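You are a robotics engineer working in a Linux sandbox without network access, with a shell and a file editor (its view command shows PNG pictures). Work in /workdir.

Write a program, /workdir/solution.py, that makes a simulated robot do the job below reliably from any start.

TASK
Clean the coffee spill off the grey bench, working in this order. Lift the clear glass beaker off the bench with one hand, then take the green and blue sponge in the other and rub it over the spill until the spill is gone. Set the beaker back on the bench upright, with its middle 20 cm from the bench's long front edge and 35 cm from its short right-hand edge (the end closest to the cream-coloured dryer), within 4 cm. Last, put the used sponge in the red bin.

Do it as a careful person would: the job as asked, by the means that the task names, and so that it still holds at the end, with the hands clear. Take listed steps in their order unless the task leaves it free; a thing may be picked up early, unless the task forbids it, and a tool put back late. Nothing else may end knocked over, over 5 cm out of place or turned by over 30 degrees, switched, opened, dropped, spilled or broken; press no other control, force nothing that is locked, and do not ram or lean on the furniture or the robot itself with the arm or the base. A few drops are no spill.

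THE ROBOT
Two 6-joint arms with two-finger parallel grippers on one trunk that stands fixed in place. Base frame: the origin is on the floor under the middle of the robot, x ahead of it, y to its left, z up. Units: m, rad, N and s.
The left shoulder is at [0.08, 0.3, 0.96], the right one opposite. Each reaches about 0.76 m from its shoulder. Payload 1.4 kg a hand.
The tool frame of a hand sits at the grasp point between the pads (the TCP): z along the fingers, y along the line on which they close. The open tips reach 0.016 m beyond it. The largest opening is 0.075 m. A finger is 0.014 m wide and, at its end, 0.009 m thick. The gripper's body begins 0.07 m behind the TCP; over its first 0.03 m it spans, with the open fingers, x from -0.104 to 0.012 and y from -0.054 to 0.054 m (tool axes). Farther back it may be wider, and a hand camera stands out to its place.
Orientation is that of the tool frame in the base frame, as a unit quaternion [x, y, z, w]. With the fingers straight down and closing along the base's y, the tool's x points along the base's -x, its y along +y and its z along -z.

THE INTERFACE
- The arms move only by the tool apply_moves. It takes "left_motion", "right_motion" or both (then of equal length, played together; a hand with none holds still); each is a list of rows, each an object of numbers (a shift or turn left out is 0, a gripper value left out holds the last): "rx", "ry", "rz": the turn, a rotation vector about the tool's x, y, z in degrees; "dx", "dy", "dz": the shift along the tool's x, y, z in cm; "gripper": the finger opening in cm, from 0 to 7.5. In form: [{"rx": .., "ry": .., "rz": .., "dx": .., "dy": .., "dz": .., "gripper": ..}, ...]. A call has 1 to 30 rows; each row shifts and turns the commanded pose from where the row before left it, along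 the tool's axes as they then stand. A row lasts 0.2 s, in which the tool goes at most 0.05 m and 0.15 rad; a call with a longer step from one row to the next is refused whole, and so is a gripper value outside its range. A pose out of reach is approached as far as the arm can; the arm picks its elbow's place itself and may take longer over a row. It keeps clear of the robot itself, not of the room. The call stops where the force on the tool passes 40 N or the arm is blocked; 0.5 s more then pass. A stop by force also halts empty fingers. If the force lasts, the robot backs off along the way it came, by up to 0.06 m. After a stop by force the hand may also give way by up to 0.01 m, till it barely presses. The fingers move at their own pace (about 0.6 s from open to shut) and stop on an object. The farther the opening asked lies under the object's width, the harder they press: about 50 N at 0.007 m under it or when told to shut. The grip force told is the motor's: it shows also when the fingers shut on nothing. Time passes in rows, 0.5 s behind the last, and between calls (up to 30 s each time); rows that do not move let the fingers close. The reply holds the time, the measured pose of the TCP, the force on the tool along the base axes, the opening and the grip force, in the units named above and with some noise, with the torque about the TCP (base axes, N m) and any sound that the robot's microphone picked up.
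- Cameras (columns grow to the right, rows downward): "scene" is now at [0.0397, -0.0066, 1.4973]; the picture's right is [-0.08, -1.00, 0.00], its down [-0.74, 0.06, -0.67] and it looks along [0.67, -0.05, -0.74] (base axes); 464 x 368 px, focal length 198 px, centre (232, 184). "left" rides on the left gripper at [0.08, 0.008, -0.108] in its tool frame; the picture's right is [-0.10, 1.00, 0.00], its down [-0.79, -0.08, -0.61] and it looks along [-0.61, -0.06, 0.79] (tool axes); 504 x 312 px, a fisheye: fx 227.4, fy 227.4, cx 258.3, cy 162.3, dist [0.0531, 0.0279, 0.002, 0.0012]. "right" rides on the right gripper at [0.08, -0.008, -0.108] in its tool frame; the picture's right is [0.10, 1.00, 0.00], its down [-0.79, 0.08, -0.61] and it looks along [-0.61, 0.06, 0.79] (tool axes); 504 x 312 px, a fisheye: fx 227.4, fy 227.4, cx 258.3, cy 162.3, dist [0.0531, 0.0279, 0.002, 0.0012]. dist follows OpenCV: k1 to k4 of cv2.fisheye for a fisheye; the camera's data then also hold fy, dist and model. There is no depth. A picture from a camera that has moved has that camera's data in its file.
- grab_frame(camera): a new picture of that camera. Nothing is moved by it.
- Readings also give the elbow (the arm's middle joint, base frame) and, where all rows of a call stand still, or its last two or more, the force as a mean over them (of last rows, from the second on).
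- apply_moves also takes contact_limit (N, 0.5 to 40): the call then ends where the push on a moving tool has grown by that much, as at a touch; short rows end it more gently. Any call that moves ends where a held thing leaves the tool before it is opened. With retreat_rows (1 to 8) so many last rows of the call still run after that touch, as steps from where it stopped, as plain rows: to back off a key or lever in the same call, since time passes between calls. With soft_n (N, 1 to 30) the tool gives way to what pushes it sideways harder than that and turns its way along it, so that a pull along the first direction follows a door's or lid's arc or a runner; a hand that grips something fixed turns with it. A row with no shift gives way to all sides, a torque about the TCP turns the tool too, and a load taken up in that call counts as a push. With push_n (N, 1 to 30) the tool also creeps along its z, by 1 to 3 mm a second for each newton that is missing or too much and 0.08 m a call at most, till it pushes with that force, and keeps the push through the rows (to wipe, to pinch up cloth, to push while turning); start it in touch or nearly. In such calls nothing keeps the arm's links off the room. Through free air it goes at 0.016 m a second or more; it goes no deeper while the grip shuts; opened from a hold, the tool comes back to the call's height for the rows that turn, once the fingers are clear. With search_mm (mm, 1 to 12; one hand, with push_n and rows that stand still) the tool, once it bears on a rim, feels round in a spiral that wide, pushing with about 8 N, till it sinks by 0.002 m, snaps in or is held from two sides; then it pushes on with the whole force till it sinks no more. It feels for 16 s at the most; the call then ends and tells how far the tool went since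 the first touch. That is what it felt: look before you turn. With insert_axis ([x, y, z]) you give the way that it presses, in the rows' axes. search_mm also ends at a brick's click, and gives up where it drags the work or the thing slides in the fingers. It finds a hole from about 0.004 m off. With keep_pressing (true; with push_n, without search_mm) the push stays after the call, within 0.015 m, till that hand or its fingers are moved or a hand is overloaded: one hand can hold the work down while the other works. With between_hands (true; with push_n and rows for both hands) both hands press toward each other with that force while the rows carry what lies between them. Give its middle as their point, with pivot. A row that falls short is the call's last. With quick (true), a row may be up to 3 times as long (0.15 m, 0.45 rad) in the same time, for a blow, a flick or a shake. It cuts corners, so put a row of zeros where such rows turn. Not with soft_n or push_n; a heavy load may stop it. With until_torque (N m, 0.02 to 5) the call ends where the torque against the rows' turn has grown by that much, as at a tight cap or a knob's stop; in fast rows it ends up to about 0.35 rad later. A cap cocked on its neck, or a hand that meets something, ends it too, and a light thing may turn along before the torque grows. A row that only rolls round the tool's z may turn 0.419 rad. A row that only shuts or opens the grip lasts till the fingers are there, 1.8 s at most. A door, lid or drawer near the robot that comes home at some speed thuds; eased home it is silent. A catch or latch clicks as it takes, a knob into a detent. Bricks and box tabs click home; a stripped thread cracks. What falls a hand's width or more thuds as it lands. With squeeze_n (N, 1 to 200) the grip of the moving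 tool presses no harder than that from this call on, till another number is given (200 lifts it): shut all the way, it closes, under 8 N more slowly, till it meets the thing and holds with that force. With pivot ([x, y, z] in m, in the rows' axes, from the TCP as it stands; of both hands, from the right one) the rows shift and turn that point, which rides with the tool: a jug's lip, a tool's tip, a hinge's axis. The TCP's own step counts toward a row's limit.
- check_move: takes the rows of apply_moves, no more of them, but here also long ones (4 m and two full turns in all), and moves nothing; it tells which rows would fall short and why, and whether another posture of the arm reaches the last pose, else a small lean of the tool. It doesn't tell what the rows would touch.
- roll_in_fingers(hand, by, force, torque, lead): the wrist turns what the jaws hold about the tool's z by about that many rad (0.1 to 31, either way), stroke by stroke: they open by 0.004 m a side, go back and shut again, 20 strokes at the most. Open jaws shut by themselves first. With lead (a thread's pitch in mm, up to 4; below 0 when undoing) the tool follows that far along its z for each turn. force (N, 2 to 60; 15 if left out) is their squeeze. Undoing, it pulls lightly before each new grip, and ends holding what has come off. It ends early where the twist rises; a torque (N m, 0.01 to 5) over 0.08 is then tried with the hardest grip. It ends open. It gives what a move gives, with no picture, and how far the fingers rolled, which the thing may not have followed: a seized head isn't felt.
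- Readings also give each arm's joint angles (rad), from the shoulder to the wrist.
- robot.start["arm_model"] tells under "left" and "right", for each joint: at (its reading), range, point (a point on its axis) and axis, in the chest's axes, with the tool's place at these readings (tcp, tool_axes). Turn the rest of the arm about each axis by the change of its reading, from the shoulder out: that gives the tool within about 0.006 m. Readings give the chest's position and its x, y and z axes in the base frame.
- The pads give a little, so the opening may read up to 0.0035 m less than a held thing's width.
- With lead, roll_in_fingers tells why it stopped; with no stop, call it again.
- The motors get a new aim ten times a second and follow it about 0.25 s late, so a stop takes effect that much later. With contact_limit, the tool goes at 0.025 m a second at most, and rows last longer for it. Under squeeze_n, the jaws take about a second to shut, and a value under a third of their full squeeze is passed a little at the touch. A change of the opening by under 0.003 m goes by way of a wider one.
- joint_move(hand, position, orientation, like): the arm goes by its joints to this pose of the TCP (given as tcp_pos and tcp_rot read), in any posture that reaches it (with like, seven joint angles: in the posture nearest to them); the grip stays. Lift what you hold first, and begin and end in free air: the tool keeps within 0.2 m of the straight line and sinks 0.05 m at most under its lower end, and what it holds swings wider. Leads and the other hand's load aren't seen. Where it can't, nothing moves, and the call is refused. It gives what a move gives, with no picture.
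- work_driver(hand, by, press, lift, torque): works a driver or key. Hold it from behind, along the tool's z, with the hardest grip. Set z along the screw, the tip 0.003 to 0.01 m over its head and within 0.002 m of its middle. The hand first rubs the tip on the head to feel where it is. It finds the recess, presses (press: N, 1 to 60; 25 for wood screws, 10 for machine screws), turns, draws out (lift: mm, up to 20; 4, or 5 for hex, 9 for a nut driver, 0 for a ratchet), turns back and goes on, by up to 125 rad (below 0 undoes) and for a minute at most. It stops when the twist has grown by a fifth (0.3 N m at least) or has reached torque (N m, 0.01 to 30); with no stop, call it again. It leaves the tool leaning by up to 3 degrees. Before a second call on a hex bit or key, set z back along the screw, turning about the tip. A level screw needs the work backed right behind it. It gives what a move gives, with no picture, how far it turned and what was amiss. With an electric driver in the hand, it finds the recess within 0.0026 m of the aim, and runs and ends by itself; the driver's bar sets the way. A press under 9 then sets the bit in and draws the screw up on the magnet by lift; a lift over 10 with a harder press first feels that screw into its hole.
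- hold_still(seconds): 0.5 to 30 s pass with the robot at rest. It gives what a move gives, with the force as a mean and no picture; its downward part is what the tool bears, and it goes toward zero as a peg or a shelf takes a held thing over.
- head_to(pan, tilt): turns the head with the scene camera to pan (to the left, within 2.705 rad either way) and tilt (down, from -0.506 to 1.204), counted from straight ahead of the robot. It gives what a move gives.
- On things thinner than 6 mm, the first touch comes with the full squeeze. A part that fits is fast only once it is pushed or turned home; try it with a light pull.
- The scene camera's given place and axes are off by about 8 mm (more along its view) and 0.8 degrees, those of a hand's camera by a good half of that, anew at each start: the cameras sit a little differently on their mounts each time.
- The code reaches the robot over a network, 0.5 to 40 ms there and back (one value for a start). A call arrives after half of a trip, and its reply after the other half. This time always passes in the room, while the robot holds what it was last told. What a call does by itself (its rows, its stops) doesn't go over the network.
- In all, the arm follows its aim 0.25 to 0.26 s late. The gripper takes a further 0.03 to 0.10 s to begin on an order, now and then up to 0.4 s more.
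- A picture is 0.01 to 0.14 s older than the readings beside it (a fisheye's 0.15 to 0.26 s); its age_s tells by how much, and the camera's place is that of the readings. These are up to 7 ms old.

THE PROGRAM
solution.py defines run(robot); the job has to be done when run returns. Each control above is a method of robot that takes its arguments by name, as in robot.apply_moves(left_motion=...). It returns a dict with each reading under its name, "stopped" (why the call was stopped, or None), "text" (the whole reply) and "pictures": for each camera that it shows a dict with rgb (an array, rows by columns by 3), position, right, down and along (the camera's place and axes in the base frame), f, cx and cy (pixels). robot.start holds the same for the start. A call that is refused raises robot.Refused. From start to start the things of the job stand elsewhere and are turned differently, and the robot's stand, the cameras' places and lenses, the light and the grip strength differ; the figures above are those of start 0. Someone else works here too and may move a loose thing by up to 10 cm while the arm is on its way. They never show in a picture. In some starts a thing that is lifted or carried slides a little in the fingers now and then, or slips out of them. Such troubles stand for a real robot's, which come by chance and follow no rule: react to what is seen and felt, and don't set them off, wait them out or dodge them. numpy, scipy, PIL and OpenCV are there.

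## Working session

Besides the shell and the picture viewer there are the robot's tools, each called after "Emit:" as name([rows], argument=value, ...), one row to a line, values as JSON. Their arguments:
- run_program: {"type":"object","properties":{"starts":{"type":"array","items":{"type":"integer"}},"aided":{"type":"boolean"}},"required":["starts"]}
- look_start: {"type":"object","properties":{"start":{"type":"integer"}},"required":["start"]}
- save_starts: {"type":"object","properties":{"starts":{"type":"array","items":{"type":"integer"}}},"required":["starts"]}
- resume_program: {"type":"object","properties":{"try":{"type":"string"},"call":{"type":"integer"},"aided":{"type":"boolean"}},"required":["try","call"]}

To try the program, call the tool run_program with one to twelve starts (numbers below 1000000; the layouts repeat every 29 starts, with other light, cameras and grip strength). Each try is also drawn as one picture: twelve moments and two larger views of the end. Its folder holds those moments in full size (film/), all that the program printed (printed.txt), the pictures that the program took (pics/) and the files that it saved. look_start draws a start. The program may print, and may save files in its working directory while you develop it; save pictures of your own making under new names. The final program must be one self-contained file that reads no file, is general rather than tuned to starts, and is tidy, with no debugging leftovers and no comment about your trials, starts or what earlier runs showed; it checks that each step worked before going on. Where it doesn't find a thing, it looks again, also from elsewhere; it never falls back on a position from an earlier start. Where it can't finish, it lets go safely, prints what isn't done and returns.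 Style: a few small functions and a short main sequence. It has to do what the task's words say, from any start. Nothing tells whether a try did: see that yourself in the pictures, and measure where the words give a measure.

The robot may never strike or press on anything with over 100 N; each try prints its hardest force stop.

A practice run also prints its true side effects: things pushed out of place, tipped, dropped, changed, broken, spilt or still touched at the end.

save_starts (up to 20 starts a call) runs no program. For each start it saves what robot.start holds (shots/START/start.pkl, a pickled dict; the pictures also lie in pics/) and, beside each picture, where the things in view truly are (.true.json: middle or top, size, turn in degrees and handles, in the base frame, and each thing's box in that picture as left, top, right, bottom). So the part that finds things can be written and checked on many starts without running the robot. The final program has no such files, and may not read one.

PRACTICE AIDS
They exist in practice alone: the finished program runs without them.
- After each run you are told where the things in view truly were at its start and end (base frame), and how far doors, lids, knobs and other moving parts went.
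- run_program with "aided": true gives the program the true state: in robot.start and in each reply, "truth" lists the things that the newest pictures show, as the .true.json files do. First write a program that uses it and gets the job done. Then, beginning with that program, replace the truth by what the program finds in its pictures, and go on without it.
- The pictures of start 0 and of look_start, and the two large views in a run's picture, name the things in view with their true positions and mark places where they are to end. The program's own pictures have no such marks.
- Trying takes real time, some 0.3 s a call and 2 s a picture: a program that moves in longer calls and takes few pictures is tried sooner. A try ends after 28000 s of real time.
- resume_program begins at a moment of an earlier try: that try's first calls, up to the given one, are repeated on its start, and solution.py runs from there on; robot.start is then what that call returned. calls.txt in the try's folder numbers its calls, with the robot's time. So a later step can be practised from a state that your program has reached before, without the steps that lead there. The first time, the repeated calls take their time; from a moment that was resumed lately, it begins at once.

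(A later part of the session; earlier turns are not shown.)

```bash
cd /workdir && cat dev/core.py | sed -n 1,420p
```

```text
"""Lift the beaker, sponge up the coffee, set the beaker on its mark and put the sponge in the red bin.

The right hand holds the beaker by its rim and the left hand works the sponge. The scene camera finds
the things roughly, the hand cameras find them exactly. Lengths are in metres, angles in degrees, and
the place of a thing is [x, y, z, yaw].
"""

from collections import namedtuple

import cv2
import numpy as np
from scipy import ndimage, optimize
from scipy.spatial.transform import Rotation

BENCH = 0.80
FROM_FRONT, FROM_RIGHT = 0.20, 0.35
RIM_RADIUS, FOOT_RADIUS = 0.0335, 0.023
BEAKER = np.array([0.070, 0.070, 0.094])
SPONGE = np.array([0.090, 0.060, 0.032])
SCOURER = 0.008
BIN = np.array([0.140, 0.100, 0.050])
BOTTLE = np.array([0.110, 0.110, 0.230])
UP = np.array([0.0, 0.0, 1.0])
LIFT = 0.06
HEAD_TILT = 0.9
OPEN, PINCH_OPENING = 0.075, 0.04

# Tool frame: the outline of a finger as the hand camera sees it (y from the jaw's face),
# and points on the open fingers, the gripper's body, the wrist and the camera.
FINGER = np.array([[-25.5, 0, -10.3], [-8.2, 0, 12.8], [4, 0, 16.4], [4, 3.4, 18.7], [6, 7, -10.5], [8, 14.7, -35.3]]) / 1000
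HAND = np.array(
    [(x, side * y, 0.016 - 0.086 * k) for k in np.linspace(0, 1, 6) for side in (-1, 1)
     for x in (0.004 + 0.004 * k, -0.012 - 0.058 * k) for y in (0.0375, 0.043 + 0.022 * k)]
    + [(x, y, z) for x in (-0.104, -0.046, 0.012) for y in (-0.06, 0, 0.06) for z in (-0.07, -0.1)]
    + [(x, y, z) for x in (-0.1, -0.02) for y in (-0.04, 0.04) for z in (-0.15, -0.2, -0.25)]
    + [(x, y, z) for x in (0.065, 0.1) for y in (-0.025, 0.025) for z in (-0.128, -0.093)])

# The TCP looks from the lookout, looks again from the hover and then goes down to the point.
Approach = namedtuple("Approach", "lookout hover point axes tilt jaws")
# What a hand holds: the fingers' tilt and the TCP's place when it was taken, and its middle in the tool frame.
Hold = namedtuple("Hold", "tilt point axes offset")


class Trouble(Exception):
    """A step did not work and may be tried again."""


# ---------------------------------------------------------------- geometry

def heading(angle):
    angle = np.radians(angle)
    return np.stack([np.cos(angle), np.sin(angle), 0 * angle], -1)


def turn(angle):
    return Rotation.from_rotvec(np.multiply.outer(np.radians(angle), UP)).as_matrix()


def orient(azimuth, tilt, roll=0):
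    """Tool axes with the fingers tilted from straight down toward the azimuth."""
    angles = np.stack(np.broadcast_arrays(azimuth, 180.0 - tilt, roll), -1)
    return Rotation.from_euler("ZYZ", angles, degrees=True).as_matrix()


def level(point, height):
    return np.array([point[0], point[1], height])


def apart(a, b):
    return np.hypot(a[0] - b[0], a[1] - b[1])


def displacement(a, b):
    return apart(a, b) + 0.04 * abs(np.sin(np.radians(a[3] - b[3])))


def middle(points):
    return (points.min(0) + points.max(0)) / 2


def combinations(*ranges):
    return [grid.ravel() for grid in np.meshgrid(*ranges)]


def plane(centre, half, step, height=BENCH):
    xs, ys = (c + step * np.arange(-round(h / step), round(h / step) + 1) for c, h in zip(centre, half))
    return np.stack(np.broadcast_arrays(xs[:, None], ys, height), -1)


def box_points(size, low=0.001, rounding=0.006):
    arc = heading(np.arange(11.25, 360, 22.5))
    outline = np.sign(arc) * (size / 2 - rounding) + rounding * arc
    return np.concatenate([outline + UP * low, outline + UP * size[2]])


def clearance(points, axes, obstacles):
    """Room between the hand and the bench or the boxes (place, size) on it, for many poses."""
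    hand = points[:, None] + HAND @ axes.transpose(0, 2, 1)
    room = hand[..., 2].min(1) - BENCH
    for place, size in obstacles:
        local = (hand - level(place, BENCH)) @ turn(place[3])
        room = np.minimum(room, (np.abs(local) - size * [0.5, 0.5, 1]).max(2).min(1))
    return room


# ---------------------------------------------------------------- seeing

class View:
    """A picture with its camera model, in log colours relative to the grey of the bench."""

    def __init__(self, picture):
        self.position = np.array(picture["position"], float)
        self.axes = np.array([picture[name] for name in ("right", "down", "along")], float)
        self.focal = np.array([picture["f"], picture.get("fy", picture["f"])])
        self.centre = np.array([picture["cx"], picture["cy"]]) - 0.5
        self.angles = np.linspace(0, 1.5, 1500)
        self.radii = np.tan(self.angles)
        if "dist" in picture:
            self.radii = self.angles * np.polyval([*picture["dist"][::-1], 1], self.angles ** 2)
        colour = np.log(picture["rgb"].astype(np.float32) + 6)
        ground = self.on_plane(pixels_of(np.ones(colour.shape[:2])))
        grey = colour.reshape(-1, 3)
        plain = np.ptp(grey, axis=1) < 0.35
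        ahead = plain & (np.abs(ground[:, :2] - [0.55, 0]) < [0.25, 0.4]).all(1)
        grey = grey[ahead if ahead.sum() > 2000 else plain]
        colour -= np.median(grey[grey[:, 1] >= np.median(grey[:, 1])], axis=0)
        self.light = colour.mean(2)
        self.red, self.blue = colour[..., 0] - colour[..., 1], colour[..., 2] - colour[..., 1]

    def pixels(self, points):
        local = (points - self.position) @ self.axes.T
        off = np.maximum(np.hypot(local[..., 0], local[..., 1]), 1e-9)
        scale = np.interp(np.arctan2(off, local[..., 2]), self.angles, self.radii) / off
        return self.centre + self.focal * local[..., :2] * scale[..., None]

    def rays(self, pixels):
        flat = (pixels - self.centre) / self.focal
        off = np.maximum(np.linalg.norm(flat, axis=-1, keepdims=True), 1e-9)
        angle = np.interp(off, self.radii, self.angles)
        return np.concatenate([flat / off * np.sin(angle), np.cos(angle)], -1) @ self.axes

    def on_plane(self, pixels, height=BENCH):
        rays = self.rays(pixels)
        return self.position + rays * (height - self.position[2]) / np.minimum(rays[..., 2:], -1e-3)

    def sample(self, image, points):
        return read_pixels(image, self.pixels(points))

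    def mask(self, colour):
        red, blue, light = (cv2.GaussianBlur(a, (0, 0), 0.6) for a in (self.red, self.blue, self.light))
        return {
            "green": (red < -0.2) & (blue < -0.1) & (blue < 0.35 * red) & (light > -1.7),
            "blue": (blue > 0.14) & (red < 0.05) & (light > -1.3),
            "red": (red > 0.55) & (blue > -0.55 * red),
            "orange": (red > 0.35) & (blue < -0.5) & (blue < -0.7 * red) & (light + red > -0.2),
            "brown": (red > 0.2) & (blue < -0.25) & (blue < -0.7 * red) & (light + red < -0.2),
        }[colour]


def read_pixels(image, pixels):
    return cv2.remap(image.astype(np.float32), pixels.astype(np.float32), None, cv2.INTER_LINEAR, borderValue=np.nan)


def pixels_of(mask):
    return np.argwhere(mask)[:, ::-1].astype(float)


def blobs(mask, least):
    labels, count = ndimage.label(mask, np.ones((3, 3)))
    sizes = np.bincount(labels.ravel())
    return [labels == k for k in sorted(range(1, count + 1), key=lambda k: -sizes[k]) if sizes[k] >= least]


def on_bench(point):
    return 0.1 < point[0] < 0.95 and abs(point[1]) < 0.6


def fit_outline(view, parts, covering, start, leeway):
    """Fit the outlines of (mask, model points) pairs, with some leeway in height; gives the misfit in pixels and the place.

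    Next to covering things and to the picture's border the model may reach beyond the mask.
    """
    look = view.rays(pixels_of(parts[0][0]).mean(0))
    across = np.cross(look, view.axes[0])
    across /= np.linalg.norm(across)
    sides = heading(np.arange(0, 360, 7.5))[:, :2] @ np.array([across, np.cross(look, across)])
    covering = ndimage.binary_opening(covering & ~parts[0][0], np.ones((3, 3)))
    covering = ndimage.binary_dilation(covering, np.ones((3, 3)), iterations=3, border_value=1)

    def extents(rays):
        return view.focal[0] * (rays / (rays @ look)[:, None] @ sides.T)

    rims = [mask & ~ndimage.binary_erosion(mask) for mask, _ in parts]
    reached = [extents(view.rays(pixels_of(rim))) for rim in rims]
    seen = np.concatenate([extent.max(0) + 0.3 for extent in reached])
    free = np.concatenate([~covering[rim][extent.argmax(0)] for rim, extent in zip(rims, reached)])

    def misfit(x):
        origin = np.array([x[0], x[1], BENCH + leeway * x[2]]) - view.position
        gaps = np.concatenate([extents(model @ turn(x[3]).T + origin).max(0) for _, model in parts]) - seen
        return np.append(np.where(free, gaps, np.minimum(gaps, 0)), x[2])

    fits = [optimize.least_squares(misfit, [*start[:2], 0, yaw], x_scale=[0.003, 0.003, 1, 3], loss="soft_l1",
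                                   f_scale=0.7, max_nfev=40) for yaw in (0, 45, 90, 135)]
    best = min(fits, key=lambda fit: fit.cost)
    error = np.abs(best.fun[:-1]).sum() / free.sum() if free.mean() > 0.3 else np.inf
    return error, best.x * [1, 1, leeway, 1] + [0, 0, BENCH, 0]


def best_fit(fits, limit):
    error, place = min(fits, key=lambda fit: fit[0], default=(np.inf, None))
    return place if error < limit else None


def find_sponge(view, close=False):
    green, blue = view.mask("green"), view.mask("blue")
    fits = []
    for whole in blobs(ndimage.binary_closing(green | blue, iterations=2), 60):
        spot = view.on_plane(pixels_of(whole), BENCH + SPONGE[2] / 2)
        top = blobs(whole & green, 40)
        if top and (whole & blue).sum() > 3 and on_bench(spot.mean(0)) and np.ptp(spot, axis=0).max() > 0.05:
            parts = [(whole, box_points(SPONGE)), (top[0], box_points(SPONGE, SPONGE[2] - SCOURER))]
            fits.append(fit_outline(view, parts, view.light < -0.6, np.median(spot, axis=0), 0.004 * close))
    return best_fit(fits, 2.5 if close else 1.3)


def find_bin(view, close=False):
    covering = (view.light < -0.6) | view.mask("green") | view.mask("blue")
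    fits = []
    for whole in blobs(ndimage.binary_closing(view.mask("red")), 150):
        spot = view.on_plane(pixels_of(whole), BENCH + BIN[2] / 2)
        if on_bench(spot.mean(0)) and np.ptp(spot, axis=0).max() > 0.07:
            fits.append(fit_outline(view, [(whole, box_points(BIN))], covering, np.median(spot, axis=0), 0.004 * close))
    return best_fit(fits, 3 if close else 1.8)


def find_bottle(view):
    for blob in blobs(ndimage.binary_opening(view.mask("orange")), 100):
        spot = view.on_plane(pixels_of(blob))
        foot = spot[np.linalg.norm(spot - view.position, axis=1).argmin()]
        if on_bench(foot):
            azimuth = np.degrees(np.arctan2(*(foot - view.position)[1::-1]))
            return np.append(foot + 0.035 * heading(azimuth), 0)


def find_spill(view):
    """Points of the bench that the coffee covers."""
    bottle = ndimage.binary_dilation(ndimage.binary_opening(view.mask("orange"), iterations=2), iterations=3)
    for blob in blobs(view.mask("brown") & ~bottle, 30):
        spot = view.on_plane(pixels_of(blob))
        if on_bench(spot.mean(0)) and 0.04 < np.ptp(spot, axis=0).max() < 0.2:
            return spot


def find_stains(view, centre, radius, least):
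    """Points near the centre that are browner than the bench around them by the given amount."""
    points = plane(centre, [radius + 0.02] * 2, 0.002)
    tint = view.sample(cv2.GaussianBlur(view.red - view.blue, (0, 0), 1.5), points)
    distance = np.linalg.norm(points - level(centre, BENCH), axis=-1)
    tint = np.nan_to_num(tint - np.nanmedian(tint[distance > radius]))
    stained = ndimage.binary_opening((tint > least) & (distance < radius), np.ones((2, 2)))
    return points[stained]


def find_filled_bin(view):
    """The bin's place, if something that is not red fills a good part of its mouth."""
    place = find_bin(view)
    if place is not None:
        mouth = plane((0, 0), BIN[:2] / 2 - 0.018, 0.004, 0.045) @ turn(place[3]).T + place[:3]
        return place if np.mean(view.sample(view.red, mouth) < 0.2) > 0.25 else None


def ring_scores(view, centre, half, step, height, radius, gap):
    """For each point of a level grid, how much of a dark ring is drawn around it."""
    pad = int(np.ceil((radius + gap) / step)) + 1
    points = plane(centre, np.add(half, pad * step), step, height)
    light = view.sample(view.light, points)

    def at(shift):
        i, j = np.round(shift[:2] / step).astype(int) + pad
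        return light[i:i + light.shape[0] - 2 * pad, j:j + light.shape[1] - 2 * pad]

    dips = (np.minimum(at(way * (radius - gap)), at(way * (radius + gap))) - at(way * radius)
            for way in heading(np.arange(0, 360, 10.0)))
    return points[pad:-pad, pad:-pad], sum(np.clip(np.nan_to_num(dip) / 0.15, -1, 1) for dip in dips) / 36


def find_beaker(view, near=None):
    """The place of the upright beaker, from the dark rings of its foot and its rim; anywhere, or finely near a place."""
    close = near is not None
    centre, half, step, gap = (near, (0.12, 0.12), 0.001, 0.0045) if close else ((0.48, -0.08), (0.36, 0.52), 0.002, 0.0075)
    feet, foot = ring_scores(view, centre, half, step, BENCH + 0.002, FOOT_RADIUS, gap + 0.001)
    foot_near = ndimage.maximum_filter(foot, 21) if close else foot
    best, place = 0.9, None
    for rise in np.arange(-0.012, 0.013, 0.002) if close else [0]:
        _, rim = ring_scores(view, centre, half, step, BENCH + BEAKER[2] + rise, RIM_RADIUS, gap)
        score = foot_near + (rim if close else ndimage.maximum_filter(rim, 3))
        if score.max() > best:
            best, place = score.max(), np.array([*feet.reshape(-1, 3)[score.argmax(), :2], BENCH + rise, 0])
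    return place


def find_edge(view, inside, outward, span):
    """Distance from a point of the bench to the first long straight edge in the outward direction."""
    steps = np.arange(0.04, 0.7, 0.002)
    shares = []
    for azimuth in outward + np.arange(-3, 3.1, 1.0):
        points = inside + steps[:, None, None] * heading(azimuth) + np.arange(*span, 0.002)[:, None] * heading(azimuth + 90)
        flat = np.stack([view.sample(channel, points) for channel in (view.light, view.red, view.blue)])
        across, along = (np.linalg.norm(ndimage.gaussian_filter(flat, (0, 1, 3), order), axis=0) for order in ((0, 1, 0), (0, 0, 1)))
        edge = np.nan_to_num(across - 3 * along)
        crest = (edge >= ndimage.maximum_filter1d(edge, 3, axis=0)) & (edge > 0.008)
        shares.append(ndimage.maximum_filter1d(crest.astype(float), 3, axis=0).mean(1))
    share = np.max(shares, axis=0)
    peaks = np.flatnonzero((share > 0.65) & (share >= ndimage.maximum_filter1d(share, 5)))
    return steps[peaks[0]] if len(peaks) else None


def find_mark(view, inside):
    """Where the beaker belongs, measured from the bench's front and right-hand edges."""
    front, right = find_edge(view, inside, 180, (-0.3, 0.2)), find_edge(view, inside, -90, (-0.15, 0.25))
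    if front and right:
        return inside + [FROM_FRONT - front, FROM_RIGHT - right, 0]


def find_layout(view):
    spill = find_spill(view)
    mark = None if spill is None else find_mark(view, middle(spill))
    if mark is not None:
        return spill, mark


def find_lean(view, expected):
    """The turn that squares a hand camera's view with the room, most of whose straight lines follow the base axes."""
    ends = cv2.createLineSegmentDetector().detect(np.clip(70 * (view.light + 2.6), 0, 255).astype(np.uint8))[0]
    ends = np.reshape([] if ends is None else ends, (-1, 2, 2)).astype(float)
    column, row = (ends.mean(1) - view.centre).T
    length = np.linalg.norm(ends[:, 0] - ends[:, 1], axis=1)
    on_gripper = (np.abs(column) < 175) & (row > 0.9 * np.maximum(np.abs(column) - 70, 0) - 37)
    used = (length > 10) & ~on_gripper & (np.hypot(column, row) < 250)
    normals = np.cross(view.rays(ends[used, 0]), view.rays(ends[used, 1]))
    normals /= np.linalg.norm(normals, axis=1, keepdims=True)
    lean = expected
    for step, count, blur in ((0.02, 8, 0.03), (0.005, 4, 0.017)):
        turns = lean + np.stack(combinations(*[step * np.arange(-count, count + 1)] * 3), -1)
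        off = np.abs(Rotation.from_rotvec(turns).as_matrix() @ normals.T).min(1)
        score = (np.exp(-(off / blur) ** 2) @ length[used] + 1) * np.exp(-((turns - expected) ** 2).sum(1) / 0.3 ** 2)
        lean = turns[score.argmax()]
    return lean


def finger_scores(view, tcp, axes, width, offsets):
    """How well the open fingers match the picture if the camera sits off its given place by each offset."""
    line = np.concatenate([np.linspace(a, b, 7)[1:] for a, b in zip(FINGER, FINGER[1:])]).reshape(-1, 6, 3) + [0, width / 2, 0]
    score = 0
    for side in (1, -1):
        points = tcp + (line * [1, side, 1]) @ axes.T
        normal = np.diff(view.pixels(points), axis=1).reshape(-1, 2)[:, ::-1] * [side, -side]
        normal *= 1.5 / np.linalg.norm(normal, axis=1, keepdims=True)
        pixels = view.pixels(points[:, :-1].reshape(-1, 3) - (offsets @ axes.T)[:, None])
        contrast = read_pixels(view.light, pixels + normal) - read_pixels(view.light, pixels - normal)
        score = score + np.tanh(contrast / 0.4).mean(1)
    return score


# ---------------------------------------------------------------- moving

class Reach:
    """Closed-form kinematics of one arm, to tell which poses it can take."""

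    def __init__(self, model, chest):
        used = [0, 1, 3, 4, 5, 6]
        point = np.array(model["point"])[used] + chest
        tcp, tool = np.array(model["tcp"]) + chest, np.array(model["tool_axes"]).T
        wrist = point[5] + tool[:, 2] * ((point[4] - point[5]) @ tool[:, 2])
        self.foot = level(point[0], point[1, 2])
        self.shoulder = np.linalg.norm(point[1] - self.foot)
        self.links = np.linalg.norm(np.diff([*point[1:4], wrist], axis=0), axis=1)
        self.wrist = (wrist - tcp) @ tool
        self.limits = np.array(model["range"])[used]
        self.limits[1:4] += (self.joints(tcp, tool)[0] - np.array(model["at"])[used])[1:4, None]
        self.limits[4] -= np.pi / 2
        self.lean = np.zeros(3)  # turn from the hand as it is read to the hand as it is, with the arm pointing ahead

    def as_read(self, points, axes):
        """The axes to command, so that the hand truly takes the given ones."""
        swing = turn(self.azimuth(points))
        return Rotation.from_rotvec(-swing @ self.lean).as_matrix() @ axes

    def joints(self, points, axes):
        wrist = points + axes @ self.wrist - self.foot
        yaw = np.arctan2(wrist[..., 1], wrist[..., 0])
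        side = np.einsum("...i,...ij->...j", heading(np.degrees(yaw) + 90), axes)
        dip = np.arctan2(-axes[..., 2, 2], (axes[..., 2] * heading(np.degrees(yaw))).sum(-1))
        upper, fore, hand = self.links
        x = np.hypot(wrist[..., 0], wrist[..., 1]) - self.shoulder - hand * np.cos(dip)
        z = wrist[..., 2] + hand * np.sin(dip)
        elbow = np.arccos(np.clip((x * x + z * z - upper ** 2 - fore ** 2) / (2 * upper * fore), -1, 1))
        shoulder = -np.arctan2(z, x) - np.arctan2(fore * np.sin(elbow), upper + fore * np.cos(elbow))
        angles = [yaw, shoulder, elbow, dip - shoulder - elbow,
                  np.arcsin(np.clip(side[..., 2], -1, 1)), np.arctan2(side[..., 0], side[..., 1])]
        return np.stack(angles, -1), upper + fore - np.hypot(x, z)

    def slack(self, points, axes):
        """Roughly how far the poses lie inside the arm's reach and its joints' ranges."""
        angles, stretch = self.joints(points, self.as_read(points, axes))
        room = np.minimum(angles - self.limits[:, 0], self.limits[:, 1] - angles)
        return np.minimum(stretch, 0.15 * room[..., [1, 3, 4, 5]].min(-1))

    def nearest(self, point, axes):
        """The point, drawn in toward the shoulder if the arm cannot stretch that far."""
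        for _ in range(4):
            point = point + min(self.joints(point, axes)[1] - 0.001, 0) * heading(self.azimuth(point))
        return point

    def azimuth(self, points):
        return np.degrees(np.arctan2(points[..., 1] - self.foot[1], points[..., 0] - self.foot[0]))


class Arm:
```

```bash
cd /workdir && cat dev/core.py | sed -n '421,900p'; cat dev/tail.py; cat dev/lg.py; cat dev/t17.py
```

```text
    """One arm with its gripper and camera. It keeps track of the commanded pose, which rows are relative to."""

    def __init__(self, robot, readings, side):
        self.robot, self.readings, self.side = robot, readings, side
        self.reach = Reach(robot.start["arm_model"][side], np.array(robot.start["chest position"]))
        self.aim, self.aim_axes = self.tcp, self.axes
        self.hold = None
        shifts = np.stack(combinations(np.arange(-12, 13), np.arange(-12, 13), np.arange(-20, 21, 2)), -1) / 1000
        self.mounts = shifts @ View(robot.start["pictures"][side]).axes @ self.axes
        self.mount_scores = np.zeros(len(shifts))

    @property
    def tcp(self):
        return np.array(self.readings[self.side + "_tcp_pos"])

    @property
    def axes(self):
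        return Rotation.from_quat(self.readings[self.side + "_tcp_rot"]).as_matrix()

    @property
    def width(self):
        return self.readings[self.side + "_gripper_width"]

    def grips(self):
        return self.width > 0.003 and self.readings[self.side + "_grasp_force"] > 2

    def play(self, rows, **options):
        for first in range(0, len(rows), 30):
            try:
                reply = self.robot.apply_moves(**{self.side + "_motion": rows[first:first + 30]}, **options)
            except self.robot.Refused as refusal:
                reply = {"stopped": str(refusal)}
            self.readings.update(reply)
            if reply["stopped"] or "out of reach" in reply["text"]:
                self.aim, self.aim_axes = self.tcp, self.axes
            if reply["stopped"]:
                raise Trouble(reply["stopped"])
        if self.hold and not self.grips():
            raise Trouble(f"the {self.side} hand has lost what it held")

    def go(self, *points, axes=None, step=0.03, jaws=None):
        """Move through the points in straight lines, turning to the axes on the way to the first."""
        rows = []
        axes = self.aim_axes if axes is None else self.reach.as_read(points[-1], axes)
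        for point in points:
            point = self.reach.nearest(point, axes)
            swing = Rotation.from_matrix(self.aim_axes.T @ axes).as_rotvec()
            bend = np.abs(self.reach.joints(point, axes)[0] - self.reach.joints(self.aim, self.aim_axes)[0])[2]
            count = int(max(np.linalg.norm(point - self.aim) / step, np.linalg.norm(swing) / min(4 * step, 0.13), bend / 0.15)) + 1
            for _ in range(count):
                shift = 100 * (point - self.aim) @ self.aim_axes / count
                rows.append(dict(zip(("dx", "dy", "dz", "rx", "ry", "rz"), [*shift, *np.degrees(swing / count)])))
                self.aim_axes = self.aim_axes @ Rotation.from_rotvec(swing / count).as_matrix()
            self.aim = point
        if jaws:
            rows[0]["gripper"] = 100 * jaws
        self.play(rows + [{}])

    def settle(self, point, within=0.002, step=0.012):
        """Shift the command until the soft arm has truly got to the point."""
        for _ in range(4):
            if np.linalg.norm(point - self.tcp) < within:
                break
            self.go(self.aim + point - self.tcp, step=step)
            if self.tcp[2] - max(point[2], self.aim[2]) > 0.015:
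                raise Trouble(f"something is in the way of the {self.side} hand")

    def rise(self, height):
        if self.tcp[2] < height - 0.015:
            self.go(level(self.aim, height), step=0.02)

    def pause(self, seconds):
        self.readings.update(self.robot.hold_still(seconds=seconds))

    def set_jaws(self, width, **options):
        self.play([{"gripper": 100 * width}, {}, {}], **options)

    def release(self, width=OPEN):
        self.hold = None
        self.set_jaws(width)

    def look(self):
        """A hand camera view, shifted by where the open fingers appear and turned square with the room."""
        self.pause(0.5)
        view = View(self.robot.grab_frame(camera=self.side)["pictures"][self.side])
        if self.width > 0.07:
            self.mount_scores += finger_scores(view, self.tcp, self.axes, self.width, self.mounts)
        if self.mount_scores.any():
            view.position += self.axes @ self.mounts[self.mount_scores.argmax()]
        swing = turn(self.reach.azimuth(self.tcp))
        lean = find_lean(view, swing @ self.reach.lean)
        self.reach.lean, square = lean @ swing, Rotation.from_rotvec(lean)
        view.position, view.axes = self.tcp + square.apply(view.position - self.tcp), square.apply(view.axes)
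        return view

    def choose(self, cost, axes, stops, obstacles=(), room=0.02):
        """Index of the cheapest pose, among those that are reachable and clear at all of the stops."""
        slack = np.min([self.reach.slack(points, axes) for points in stops], axis=0)
        clear = np.min([clearance(points, axes, obstacles) for points in stops], axis=0)
        swing = Rotation.from_matrix(self.aim_axes.T @ axes).magnitude()
        best = np.argmin(cost + 0.2 * swing + 500 * np.maximum(0.006 - slack, 0) + 200 * np.maximum(room - clear, 0))
        if slack[best] < -0.01 or clear[best] < -0.005:
            raise Trouble(f"no free pose within reach of the {self.side} arm")
        return best

    def carry(self, spot, lift, obstacles):
        """Bring the held thing over the spot, at an easy azimuth; gives the TCP position that sets it down."""
        swing = np.arange(-90, 91, 10.0)
        axes = orient(self.reach.azimuth(spot) + swing, self.hold.tilt)
        points = spot - axes @ self.hold.offset
        points[:, 2] = self.hold.point[2]
        best = self.choose((swing / 45) ** 2, axes, [points + lift * UP], obstacles)
        self.go(points[best] + lift * UP, axes=axes[best], step=0.02)
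        return points[best]

    def take(self, approach, centre, squeeze):
        """Go down from the hover, close the jaws and note how the thing lies in the hand."""
        self.settle(approach.point, 0.003)
        self.set_jaws(0, squeeze_n=squeeze)
        if not self.grips():
            raise Trouble(f"the {self.side} fingers closed on nothing")
        self.hold = Hold(approach.tilt, self.tcp, approach.axes, (centre - self.tcp) @ approach.axes)

    def put_down(self, point, opening):
        """From above the point, ease the held thing onto the bench, let go and lift the hand clear."""
        self.go(point + 0.02 * UP, step=0.015)
        self.go(level(self.aim + point - self.tcp, point[2] + 0.02), step=0.01)
        self.go(level(self.aim, point[2] - 0.012), step=0.006)
        self.release(opening)
        self.go(self.aim + 0.09 * UP, step=0.015)


# ---------------------------------------------------------------- planning

def plan_pinch(arm, beaker, mark, obstacles):
    """Pinch of the beaker's rim, tilted just enough that the mark can be reached too."""
    swing, side, tilt = combinations(np.arange(-90, 91, 10.0), [-1, 1], np.arange(25, 46, 2.5))
    azimuth, height = arm.reach.azimuth(beaker) + swing, BEAKER[2] - 0.015
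    axes = orient(azimuth, tilt)
    points = beaker[:3] + height * UP + RIM_RADIUS * side[:, None] * axes[..., 1] - 0.009 * heading(azimuth)
    hovers = points + 0.045 * UP - 0.012 * heading(azimuth)
    lookouts = beaker[:3] + UP * BEAKER[2] / 2 - axes @ [0.032, 0, 0.1]
    at_mark = arm.reach.slack(mark + (height + LIFT) * UP, orient(arm.reach.azimuth(mark), tilt))
    cost = tilt / 10 + (swing / 60) ** 2 - 0.1 * side + 500 * np.maximum(0.01 - at_mark, 0)
    best = arm.choose(cost, axes, [points, points + LIFT * UP, lookouts], obstacles, 0.03)
    return Approach(lookouts[best], hovers[best], points[best], axes[best], tilt[best], PINCH_OPENING)


def plan_sponge_grip(arm, sponge, spill, obstacles):
    """Grip across the sponge; the farther the spill, the more tilted and the nearer to the sponge's end."""
    flip, tilt = combinations([0, 180], np.arange(30, 45.1, 1.5))
    behind = np.interp(tilt, [30, 45], [0.015, 0.038])[:, None]
    axes = orient(sponge[3] + flip, tilt)
    points = sponge[:3] + 0.027 * UP - behind * heading(sponge[3] + flip)
    lookouts = sponge[:3] + UP * SPONGE[2] / 2 - axes @ [0.018, 0, 0.075]
    azimuth = arm.reach.azimuth(middle(spill))
    far_side = spill[(spill @ heading(azimuth)).argmax()] + 0.027 * UP
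    at_spill = arm.reach.slack(far_side - (behind + 0.025) * heading(azimuth), orient(azimuth, tilt))
    cost = tilt / 10 + 200 * np.maximum(0.004 - at_spill, 0)
    best = arm.choose(cost, axes, [points, lookouts + 0.02 * UP], obstacles, 0.008)
    return Approach(lookouts[best], points[best] + 0.03 * UP, points[best], axes[best], tilt[best], OPEN)


def plan_strokes(stains, axes, hold):
    """Sideways strokes over the stains, first over their near side and then over their far side."""
    across = axes[:, 1]
    ahead = np.cross(across, UP)
    along, sideways = stains @ ahead, stains @ across
    lanes = np.sort([along.min() + 0.025, along.max() - 0.02]) if np.ptp(along) > 0.045 else [along.mean()] * 2
    ends = middle(sideways) + np.array([-1, 1]) * max(np.ptp(sideways) / 2 + 0.005, 0.035)
    path = [(lanes[0], ends.mean())] + [(lane, end) for lane in lanes for end in [*ends, *ends]] + [(lanes[1], ends.mean())]
    return np.array([level(a * ahead + b * across - axes @ hold.offset, hold.point[2]) for a, b in path])


def plan_drop(arm, bin_place, obstacles):
    """Pose that leaves the held sponge the most room in the bin's mouth, as low and as level as may be."""
    swing, tilt, roll = combinations(np.arange(-90, 91, 7.5), np.arange(25, 86, 5.0), np.arange(-75, 76, 7.5))
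    axes = orient(arm.reach.azimuth(bin_place) + swing, tilt, roll)
    sponge_axes = turn(bin_place[3]).T @ axes @ orient(0, arm.hold.tilt).T
    extent = np.abs(sponge_axes) @ (SPONGE / 2 - 0.006) + 0.006
    margin = BIN[:2] / 2 - 0.003 - extent[:, :2]
    fitting = np.flatnonzero(margin.min(1) > 0.004)
    k, long_share, short_share, height = combinations(fitting, [0, 1], [0, 1], np.arange(0.055, 0.11, 0.005))
    nearer = np.sign((arm.reach.foot - bin_place[:3]) @ turn(bin_place[3]))[:2]
    shift = np.maximum(margin[k] - 0.011, 0) * np.c_[long_share, short_share] * nearer
    points = bin_place[:3] + np.c_[shift, height] @ turn(bin_place[3]).T - axes[k] @ arm.hold.offset
    cost = (-200 * np.minimum(margin[k] - np.abs(shift), 0.017).sum(1) + 30 * height
            + 2.4 * axes[k, 2, 1] ** 2 + 2 * sponge_axes[k, 2, 0] ** 2)
    likely = np.argsort(cost + 500 * np.maximum(0.006 - arm.reach.slack(points, axes[k]), 0))[:3000]
    cost, points, axes, tilt = cost[likely], points[likely], axes[k[likely]], tilt[k[likely]]
    hovers = points + 0.025 * UP
    lookouts = hovers + 0.015 * UP - 0.06 * heading(arm.reach.azimuth(points))
    best = arm.choose(cost, axes, [points, hovers, lookouts], [(bin_place, BIN), *obstacles], 0.006)
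    return Approach(lookouts[best], hovers[best], points[best], axes[best], tilt[best], None)


# ---------------------------------------------------------------- the job

class Job:
    """The steps of the job, each of which raises Trouble if it did not work and can then be run again."""

    def __init__(self, robot):
        self.robot = robot
        readings = dict(robot.start)
        self.left, self.right = Arm(robot, readings, "left"), Arm(robot, readings, "right")
        self.spill = self.mark = self.wet = None
        self.shift = np.zeros(4)  # from places in the scene camera's view to places that the hands work with
        self.things = {}

    def views(self):
        """Views of the bench: from the head, then with the head turned, then from above by each free hand."""
        yield View(self.robot.grab_frame(camera="scene")["pictures"]["scene"])
        for pan in (-0.3, 0.3):
            self.robot.head_to(pan=pan, tilt=HEAD_TILT)
            view = View(self.robot.grab_frame(camera="scene")["pictures"]["scene"])
            self.robot.head_to(pan=0, tilt=HEAD_TILT)
            yield view
        for arm in (self.left, self.right):
            if not arm.hold:
                point = np.array([0.42, arm.reach.foot[1] / 2, 1.04])
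                arm.go(point, axes=orient(arm.reach.azimuth(point), 25), step=0.04)
                view = arm.look()
                self.park(arm)
                yield view

    def search(self, name, find):
        for view in self.views():
            found = find(view)
            if found is not None:
                self.note_obstacles(view)
                return found
        raise Trouble(f"{name} was not found")

    def note_obstacles(self, view):
        for name, place, size in (("bin", find_bin(view), BIN), ("bottle", find_bottle(view), BOTTLE)):
            if place is not None:
                self.things[name] = place + self.shift, size

    def obstacles(self, *but):
        return [thing for name, thing in self.things.items() if name not in but]

    def park(self, arm):
        """Take an empty hand out to its side, clear of the work and of the scene camera's view."""
        point = np.array([0.2, np.sign(arm.reach.foot[1]) * 0.58, 0.98])
        arm.rise(0.95)
        arm.go(point, axes=orient(arm.reach.azimuth(point), 15), step=0.04, jaws=OPEN)

    def close_in(self, arm, place, plan, find):
        """Go to just above a thing, looking after each move, until it lies where the hand expects it."""
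        near = False
        for _ in range(8):
            approach = plan(place)
            if near:
                arm.go(approach.hover, axes=approach.axes, step=0.02, jaws=approach.jaws)
                arm.settle(approach.hover, 0.004)
            else:
                above = level(approach.lookout, max(approach.lookout[2], 0.92))
                arm.go(above, approach.lookout, axes=approach.axes)
            expected, place = place, find(arm.look(), place)
            if place is None:
                raise Trouble(f"the {arm.side} hand's camera does not show what it went for")
            if near and displacement(place, expected) < 0.009:
                return place, approach._replace(point=approach.point + (place - expected)[:3])
            near = displacement(place, expected) < 0.03
        raise Trouble("the thing does not stay in its place")

    def survey(self):
        self.robot.head_to(pan=0, tilt=HEAD_TILT)
        self.park(self.left)
        self.park(self.right)
        self.spill, self.mark = self.search("the spill or the bench's corner", find_layout)

    def lift_beaker(self):
        arm = self.right
        if arm.hold:
            return
        self.things.pop("beaker", None)
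        beaker, approach = self.close_in(
            arm, self.search("the beaker", find_beaker) + self.shift,
            lambda place: plan_pinch(arm, place, self.mark + self.shift[:3], self.obstacles()), find_beaker)
        arm.take(approach, beaker[:3] + UP * BEAKER[2] / 2, squeeze=25)
        arm.go(arm.aim + (LIFT + 0.01) * UP, step=0.012)

    def take_sponge(self):
        arm = self.left
        if arm.hold:
            return
        sponge, approach = self.close_in(
            arm, self.search("the sponge", find_sponge) + self.shift,
            lambda place: plan_sponge_grip(arm, place, self.spill + self.shift[:3], self.obstacles()),
            lambda view, _: find_sponge(view, close=True))
        arm.take(approach, sponge[:3] + UP * SPONGE[2] / 2, squeeze=6)
        arm.go(level(arm.aim, 0.91), step=0.015)

    def view_spill(self):
        centre = middle(self.spill) + self.shift[:3]
        azimuth = self.left.reach.azimuth(centre)
        self.left.go(level(centre - 0.05 * heading(azimuth), 0.905), axes=orient(azimuth, 45), step=0.025)
        return self.left.look()

    def rub(self, stains, press):
        arm = self.left
        axes = orient(arm.reach.azimuth(middle(stains)), arm.hold.tilt)
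        path = plan_strokes(stains, axes, arm.hold)
        arm.go(path[0] + 0.04 * UP, path[0] + 0.012 * UP, axes=axes, step=0.02)
        lag = np.clip(arm.tcp[2] - arm.aim[2], 0, 0.012)
        for part in np.array_split(path - (lag + press) * UP, 3):
            arm.go(*part, step=0.015)
            if not self.right.grips():
                raise Trouble("the beaker has slipped out")
        arm.go(arm.aim + 0.07 * UP, step=0.02)

    def wipe(self):
        self.lift_beaker()
        self.right.carry(self.mark + self.shift[:3] + [-0.07, -0.21, 0], LIFT, self.obstacles())
        self.take_sponge()
        view = self.view_spill()
        if self.wet is None:
            centre = middle(self.spill)
            wet = find_stains(view, centre, 0.09, 0.4)
            if len(wet) < 300:
                raise Trouble("the hand camera does not show the spill")
            self.wet, self.shift[:2] = wet, (middle(wet) - centre)[:2]
        stains = self.wet
        for attempt in range(6):
            self.rub(stains, 0.012 + 0.002 * attempt)
            stains = find_stains(self.view_spill(), middle(self.wet), 0.075, 0.08)
            if len(stains) < 3:
                if attempt:
                    return
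                stains = self.wet
        raise Trouble("some coffee is left")

    def clear_left_hand(self):
        if self.left.hold:
            self.left.carry(np.array([self.mark[0] - 0.06, 0.46, BENCH]), 0.075, self.obstacles())
        else:
            self.park(self.left)

    def set_beaker(self):
        arm = self.right
        self.clear_left_hand()
        self.lift_beaker()
        arm.put_down(arm.carry(self.mark + self.shift[:3], LIFT, self.obstacles()), PINCH_OPENING)
        self.park(arm)
        beaker = self.search("the beaker", find_beaker)
        self.things["beaker"] = beaker + self.shift, BEAKER
        if apart(beaker, self.mark) > 0.02:
            self.shift[:2] += np.clip((self.mark - beaker[:3])[:2], -0.02, 0.02)
            raise Trouble("the beaker stands off its mark")

    def bin_sponge(self):
        arm = self.left
        if not arm.hold:
            self.take_sponge()
            self.clear_left_hand()
        _, approach = self.close_in(
            arm, self.search("the red bin", find_bin) + self.shift,
            lambda place: plan_drop(arm, place, self.obstacles("bin")), lambda view, _: find_bin(view, close=True))
        arm.settle(approach.point, 0.003)
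        arm.release()
        arm.go(arm.aim + 0.05 * UP, step=0.02)
        self.park(arm)
        self.search("the sponge in the bin", find_filled_bin)

    def back_off(self):
        """After a trouble: lift what is still held, and take empty hands away."""
        self.left.pause(2)
        for arm, opening in ((self.left, OPEN), (self.right, PINCH_OPENING)):
            if arm.hold and arm.grips():
                arm.go(level(arm.aim, max(arm.hold.point[2] + LIFT, arm.tcp[2])), step=0.015)
            else:
                arm.release(opening)
                self.park(arm)
        if self.left.hold:
            self.clear_left_hand()

    def let_go(self):
        """Put what is still held back where it was taken, and take the hands away."""
        for arm, opening in ((self.left, OPEN), (self.right, PINCH_OPENING)):
            if arm.hold:
                arm.go(arm.hold.point + LIFT * UP, axes=arm.hold.axes, step=0.02)
                arm.put_down(arm.hold.point, opening)
            self.park(arm)


def persist(job, step, tries=5):
    for attempt in range(tries):
        try:
            if attempt:
                job.back_off()
            step()
            return True
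        except Trouble as trouble:
            print(f"{step.__name__}: {trouble}")
    return False


def run(robot):
    job = Job(robot)
    steps = [(job.survey, "finding the spill"), (job.wipe, "wiping up the spill"),
             (job.set_beaker, "setting the beaker on its mark"), (job.bin_sponge, "putting the sponge in the red bin")]
    while steps and persist(job, steps[0][0]):
        steps.pop(0)
    if steps:
        persist(job, job.let_go)
        print("Not done:", "; ".join(name for _, name in steps))


# ======== practice-only logging ========
import pickle as _pk, traceback as _tb, sys as _sys
np.set_printoptions(precision=4, suppress=True, linewidth=200)
class _Proxy:
    def __init__(s, r):
        s.r = r; s.start = r.start; s.Refused = r.Refused; s.log = [dict(r.start, call='start')]; s.last = r.start; s.seen = {}
    def __getattr__(s, n):
        def f(**k):
            o = getattr(s.r, n)(**k)
            st = [x.name for x in _tb.extract_stack()[:-1] if x.name not in ('play', '<lambda>')][-3:]
            s.last = {**s.last, 'pictures': {}, 'stopped': None, **o}
            s.log.append(dict(s.last, call=n, where=st, args=k)); l = s.last
            if n == 'apply_moves':
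                h = 'left' if 'left_motion' in k else 'right'
                a = getattr(_J[0], h)
                print('%3d t%5.1f %s %s n%d tcp %s err %s w %.4f g %.1f F %s %s' % (len(s.log) - 1, l['time'], '>'.join(st), h[0], len(k[h + '_motion']), np.array(l[h + '_tcp_pos']), ((l[h + '_tcp_pos'] - a.aim) * 1000).round(), l[h + '_gripper_width'], l[h + '_grasp_force'], l[h + '_wrist_force'], o['stopped'] or ''), *[x for x in o['text'].split('\n') if any(w in x.lower() for w in ('sound', 'short', 'reach', 'heard'))])
            elif n != 'hold_still':
                print('%3d %s %s %s' % (len(s.log) - 1, '>'.join(st), n, k))
            if n == 'grab_frame':
                for t in o.get('truth', []):
                    if t['name'] in ('sponge', 'lab beaker', 'reject bin'):
                        v = (t['centre'], t.get('yaw'), t.get('tilt'))
                        if s.seen.get(t['name']) != v: print('        TRUE', t['name'], *v, *[('held', ((np.array(v[0]) - a.tcp) * 1000).round(), 'read-true', ((a.tcp + Rotation.from_rotvec(turn(a.reach.azimuth(a.tcp)) @ a.reach.lean).apply(a.axes @ a.hold.offset) - v[0]) * 1000).round()) for a in [{'sponge': _J[0].left, 'lab beaker': _J[0].right}.get(t['name'])] if a and a.hold])
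                        s.seen[t['name']] = v
            return o
        return f
def _wrap(n):
    g = globals()[n]
    def f(*a, **k):
        o = g(*a, **k)
        if _tb.extract_stack()[-2].name == 'note_obstacles' and len(_J[0].things) == 2: return o
        if n in ('find_stains',): print('      ', n, len(o), middle(o)[:2] if len(o) else '', np.ptp(o, axis=0)[:2] if len(o) else '')
        elif n == 'find_lean': print('      ', n, np.degrees(o).round(1))
        elif n == 'find_layout': print('      ', n, o and (middle(o[0]), np.ptp(o[0], axis=0), o[1]))
        elif n.startswith('plan_') and n != 'plan_strokes':
            e = Rotation.from_matrix(o.axes).as_euler('ZYZ', degrees=True)
            print('      ', n, o.point, 'az %.0f tilt %.1f roll %.0f' % (e[0], 180 - e[1], e[2]))
        else: print('      ', n, o)
        return o
    globals()[n] = f
for _n in [n for n in list(globals()) if n.startswith(('find_', 'plan_', 'sponge_in')) and n not in ('find_spill', 'find_edge', 'find_mark', 'plan_strokes')]: _wrap(_n)
_J = []; _init = Job.__init__
def _i(s, r): _J[:] = [s]; _init(s, r)
Job.__init__ = _i
_run = run
def run(robot):
    p = _Proxy(robot)
    try: _run(p)
    finally:
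        j = _J[0]; print('shift', j.shift, 'mounts', [a.mounts[a.mount_scores.argmax()] for a in (j.left, j.right)], 'lean', np.degrees(j.left.reach.lean), np.degrees(j.right.reach.lean))
        _pk.dump(p.log, open('log.pkl', 'wb'))
import sys,pickle,glob;sys.path.insert(0,'/workdir/dev')
import core
from core import *
from base import sp_pose
np.set_printoptions(precision=1,suppress=True,linewidth=220)
def views(run,hand):
    """corrected hand views of a logged run"""
    L=pickle.load(open(f'/workdir/runs/{run}/log.pkl','rb'))
    class Rb:
        start=L[0];cur=None
        @classmethod
        def hold_still(c,seconds): return {}
        @classmethod
        def grab_frame(c,camera): return c.cur
    rd=dict(L[0]);arm=Arm(Rb,rd,hand)
    for i,l in enumerate(L):
        if l['call']=='grab_frame' and hand in l['pictures']:
            rd.update(l);Rb.cur=l
            yield i,l,arm,arm.look(),{t['name']:t for t in l.get('truth',[])}
from lg import *
core_best=core.best_fit
last=[]
def bf(f,l): last[:]=[min([x[0] for x in f],default=9)];return core_best(f,1)
core.best_fit=bf
for run in sys.argv[1:]:
    print(run)
    for i,l,arm,v,th in views(run,'left'):
        w=l.get('where',['']*3)
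        o='%3d %-22s lean %s'%(i,'>'.join(w[:2])[:22],np.degrees(arm.reach.lean))
        if arm.width>.07 and 'sponge' in th:
            p=find_sponge(v,True);c,az=sp_pose(th['sponge'])
            if p is not None:o+=' sponge %s yaw %.1f err %.2f'%((p[:3]-level(c,.8))*1000,(p[3]-az+90)%180-90,last[0]*1000)
        if 'reject bin' in th:
            p=find_bin(v,True);t=th['reject bin']
            if p is not None:o+=' bin %s yaw %.1f err %.2f d %.2f'%((p[:3]-level(t['centre'],.8))*1000,(p[3]-t['yaw'])%180-90,last[0]*1000,apart(p,arm.tcp))
        if arm.width<.07 and 'sponge' in th:o+=' held %s'%((np.array(th['sponge']['centre'])-arm.tcp)*1000)
        print(o)
```

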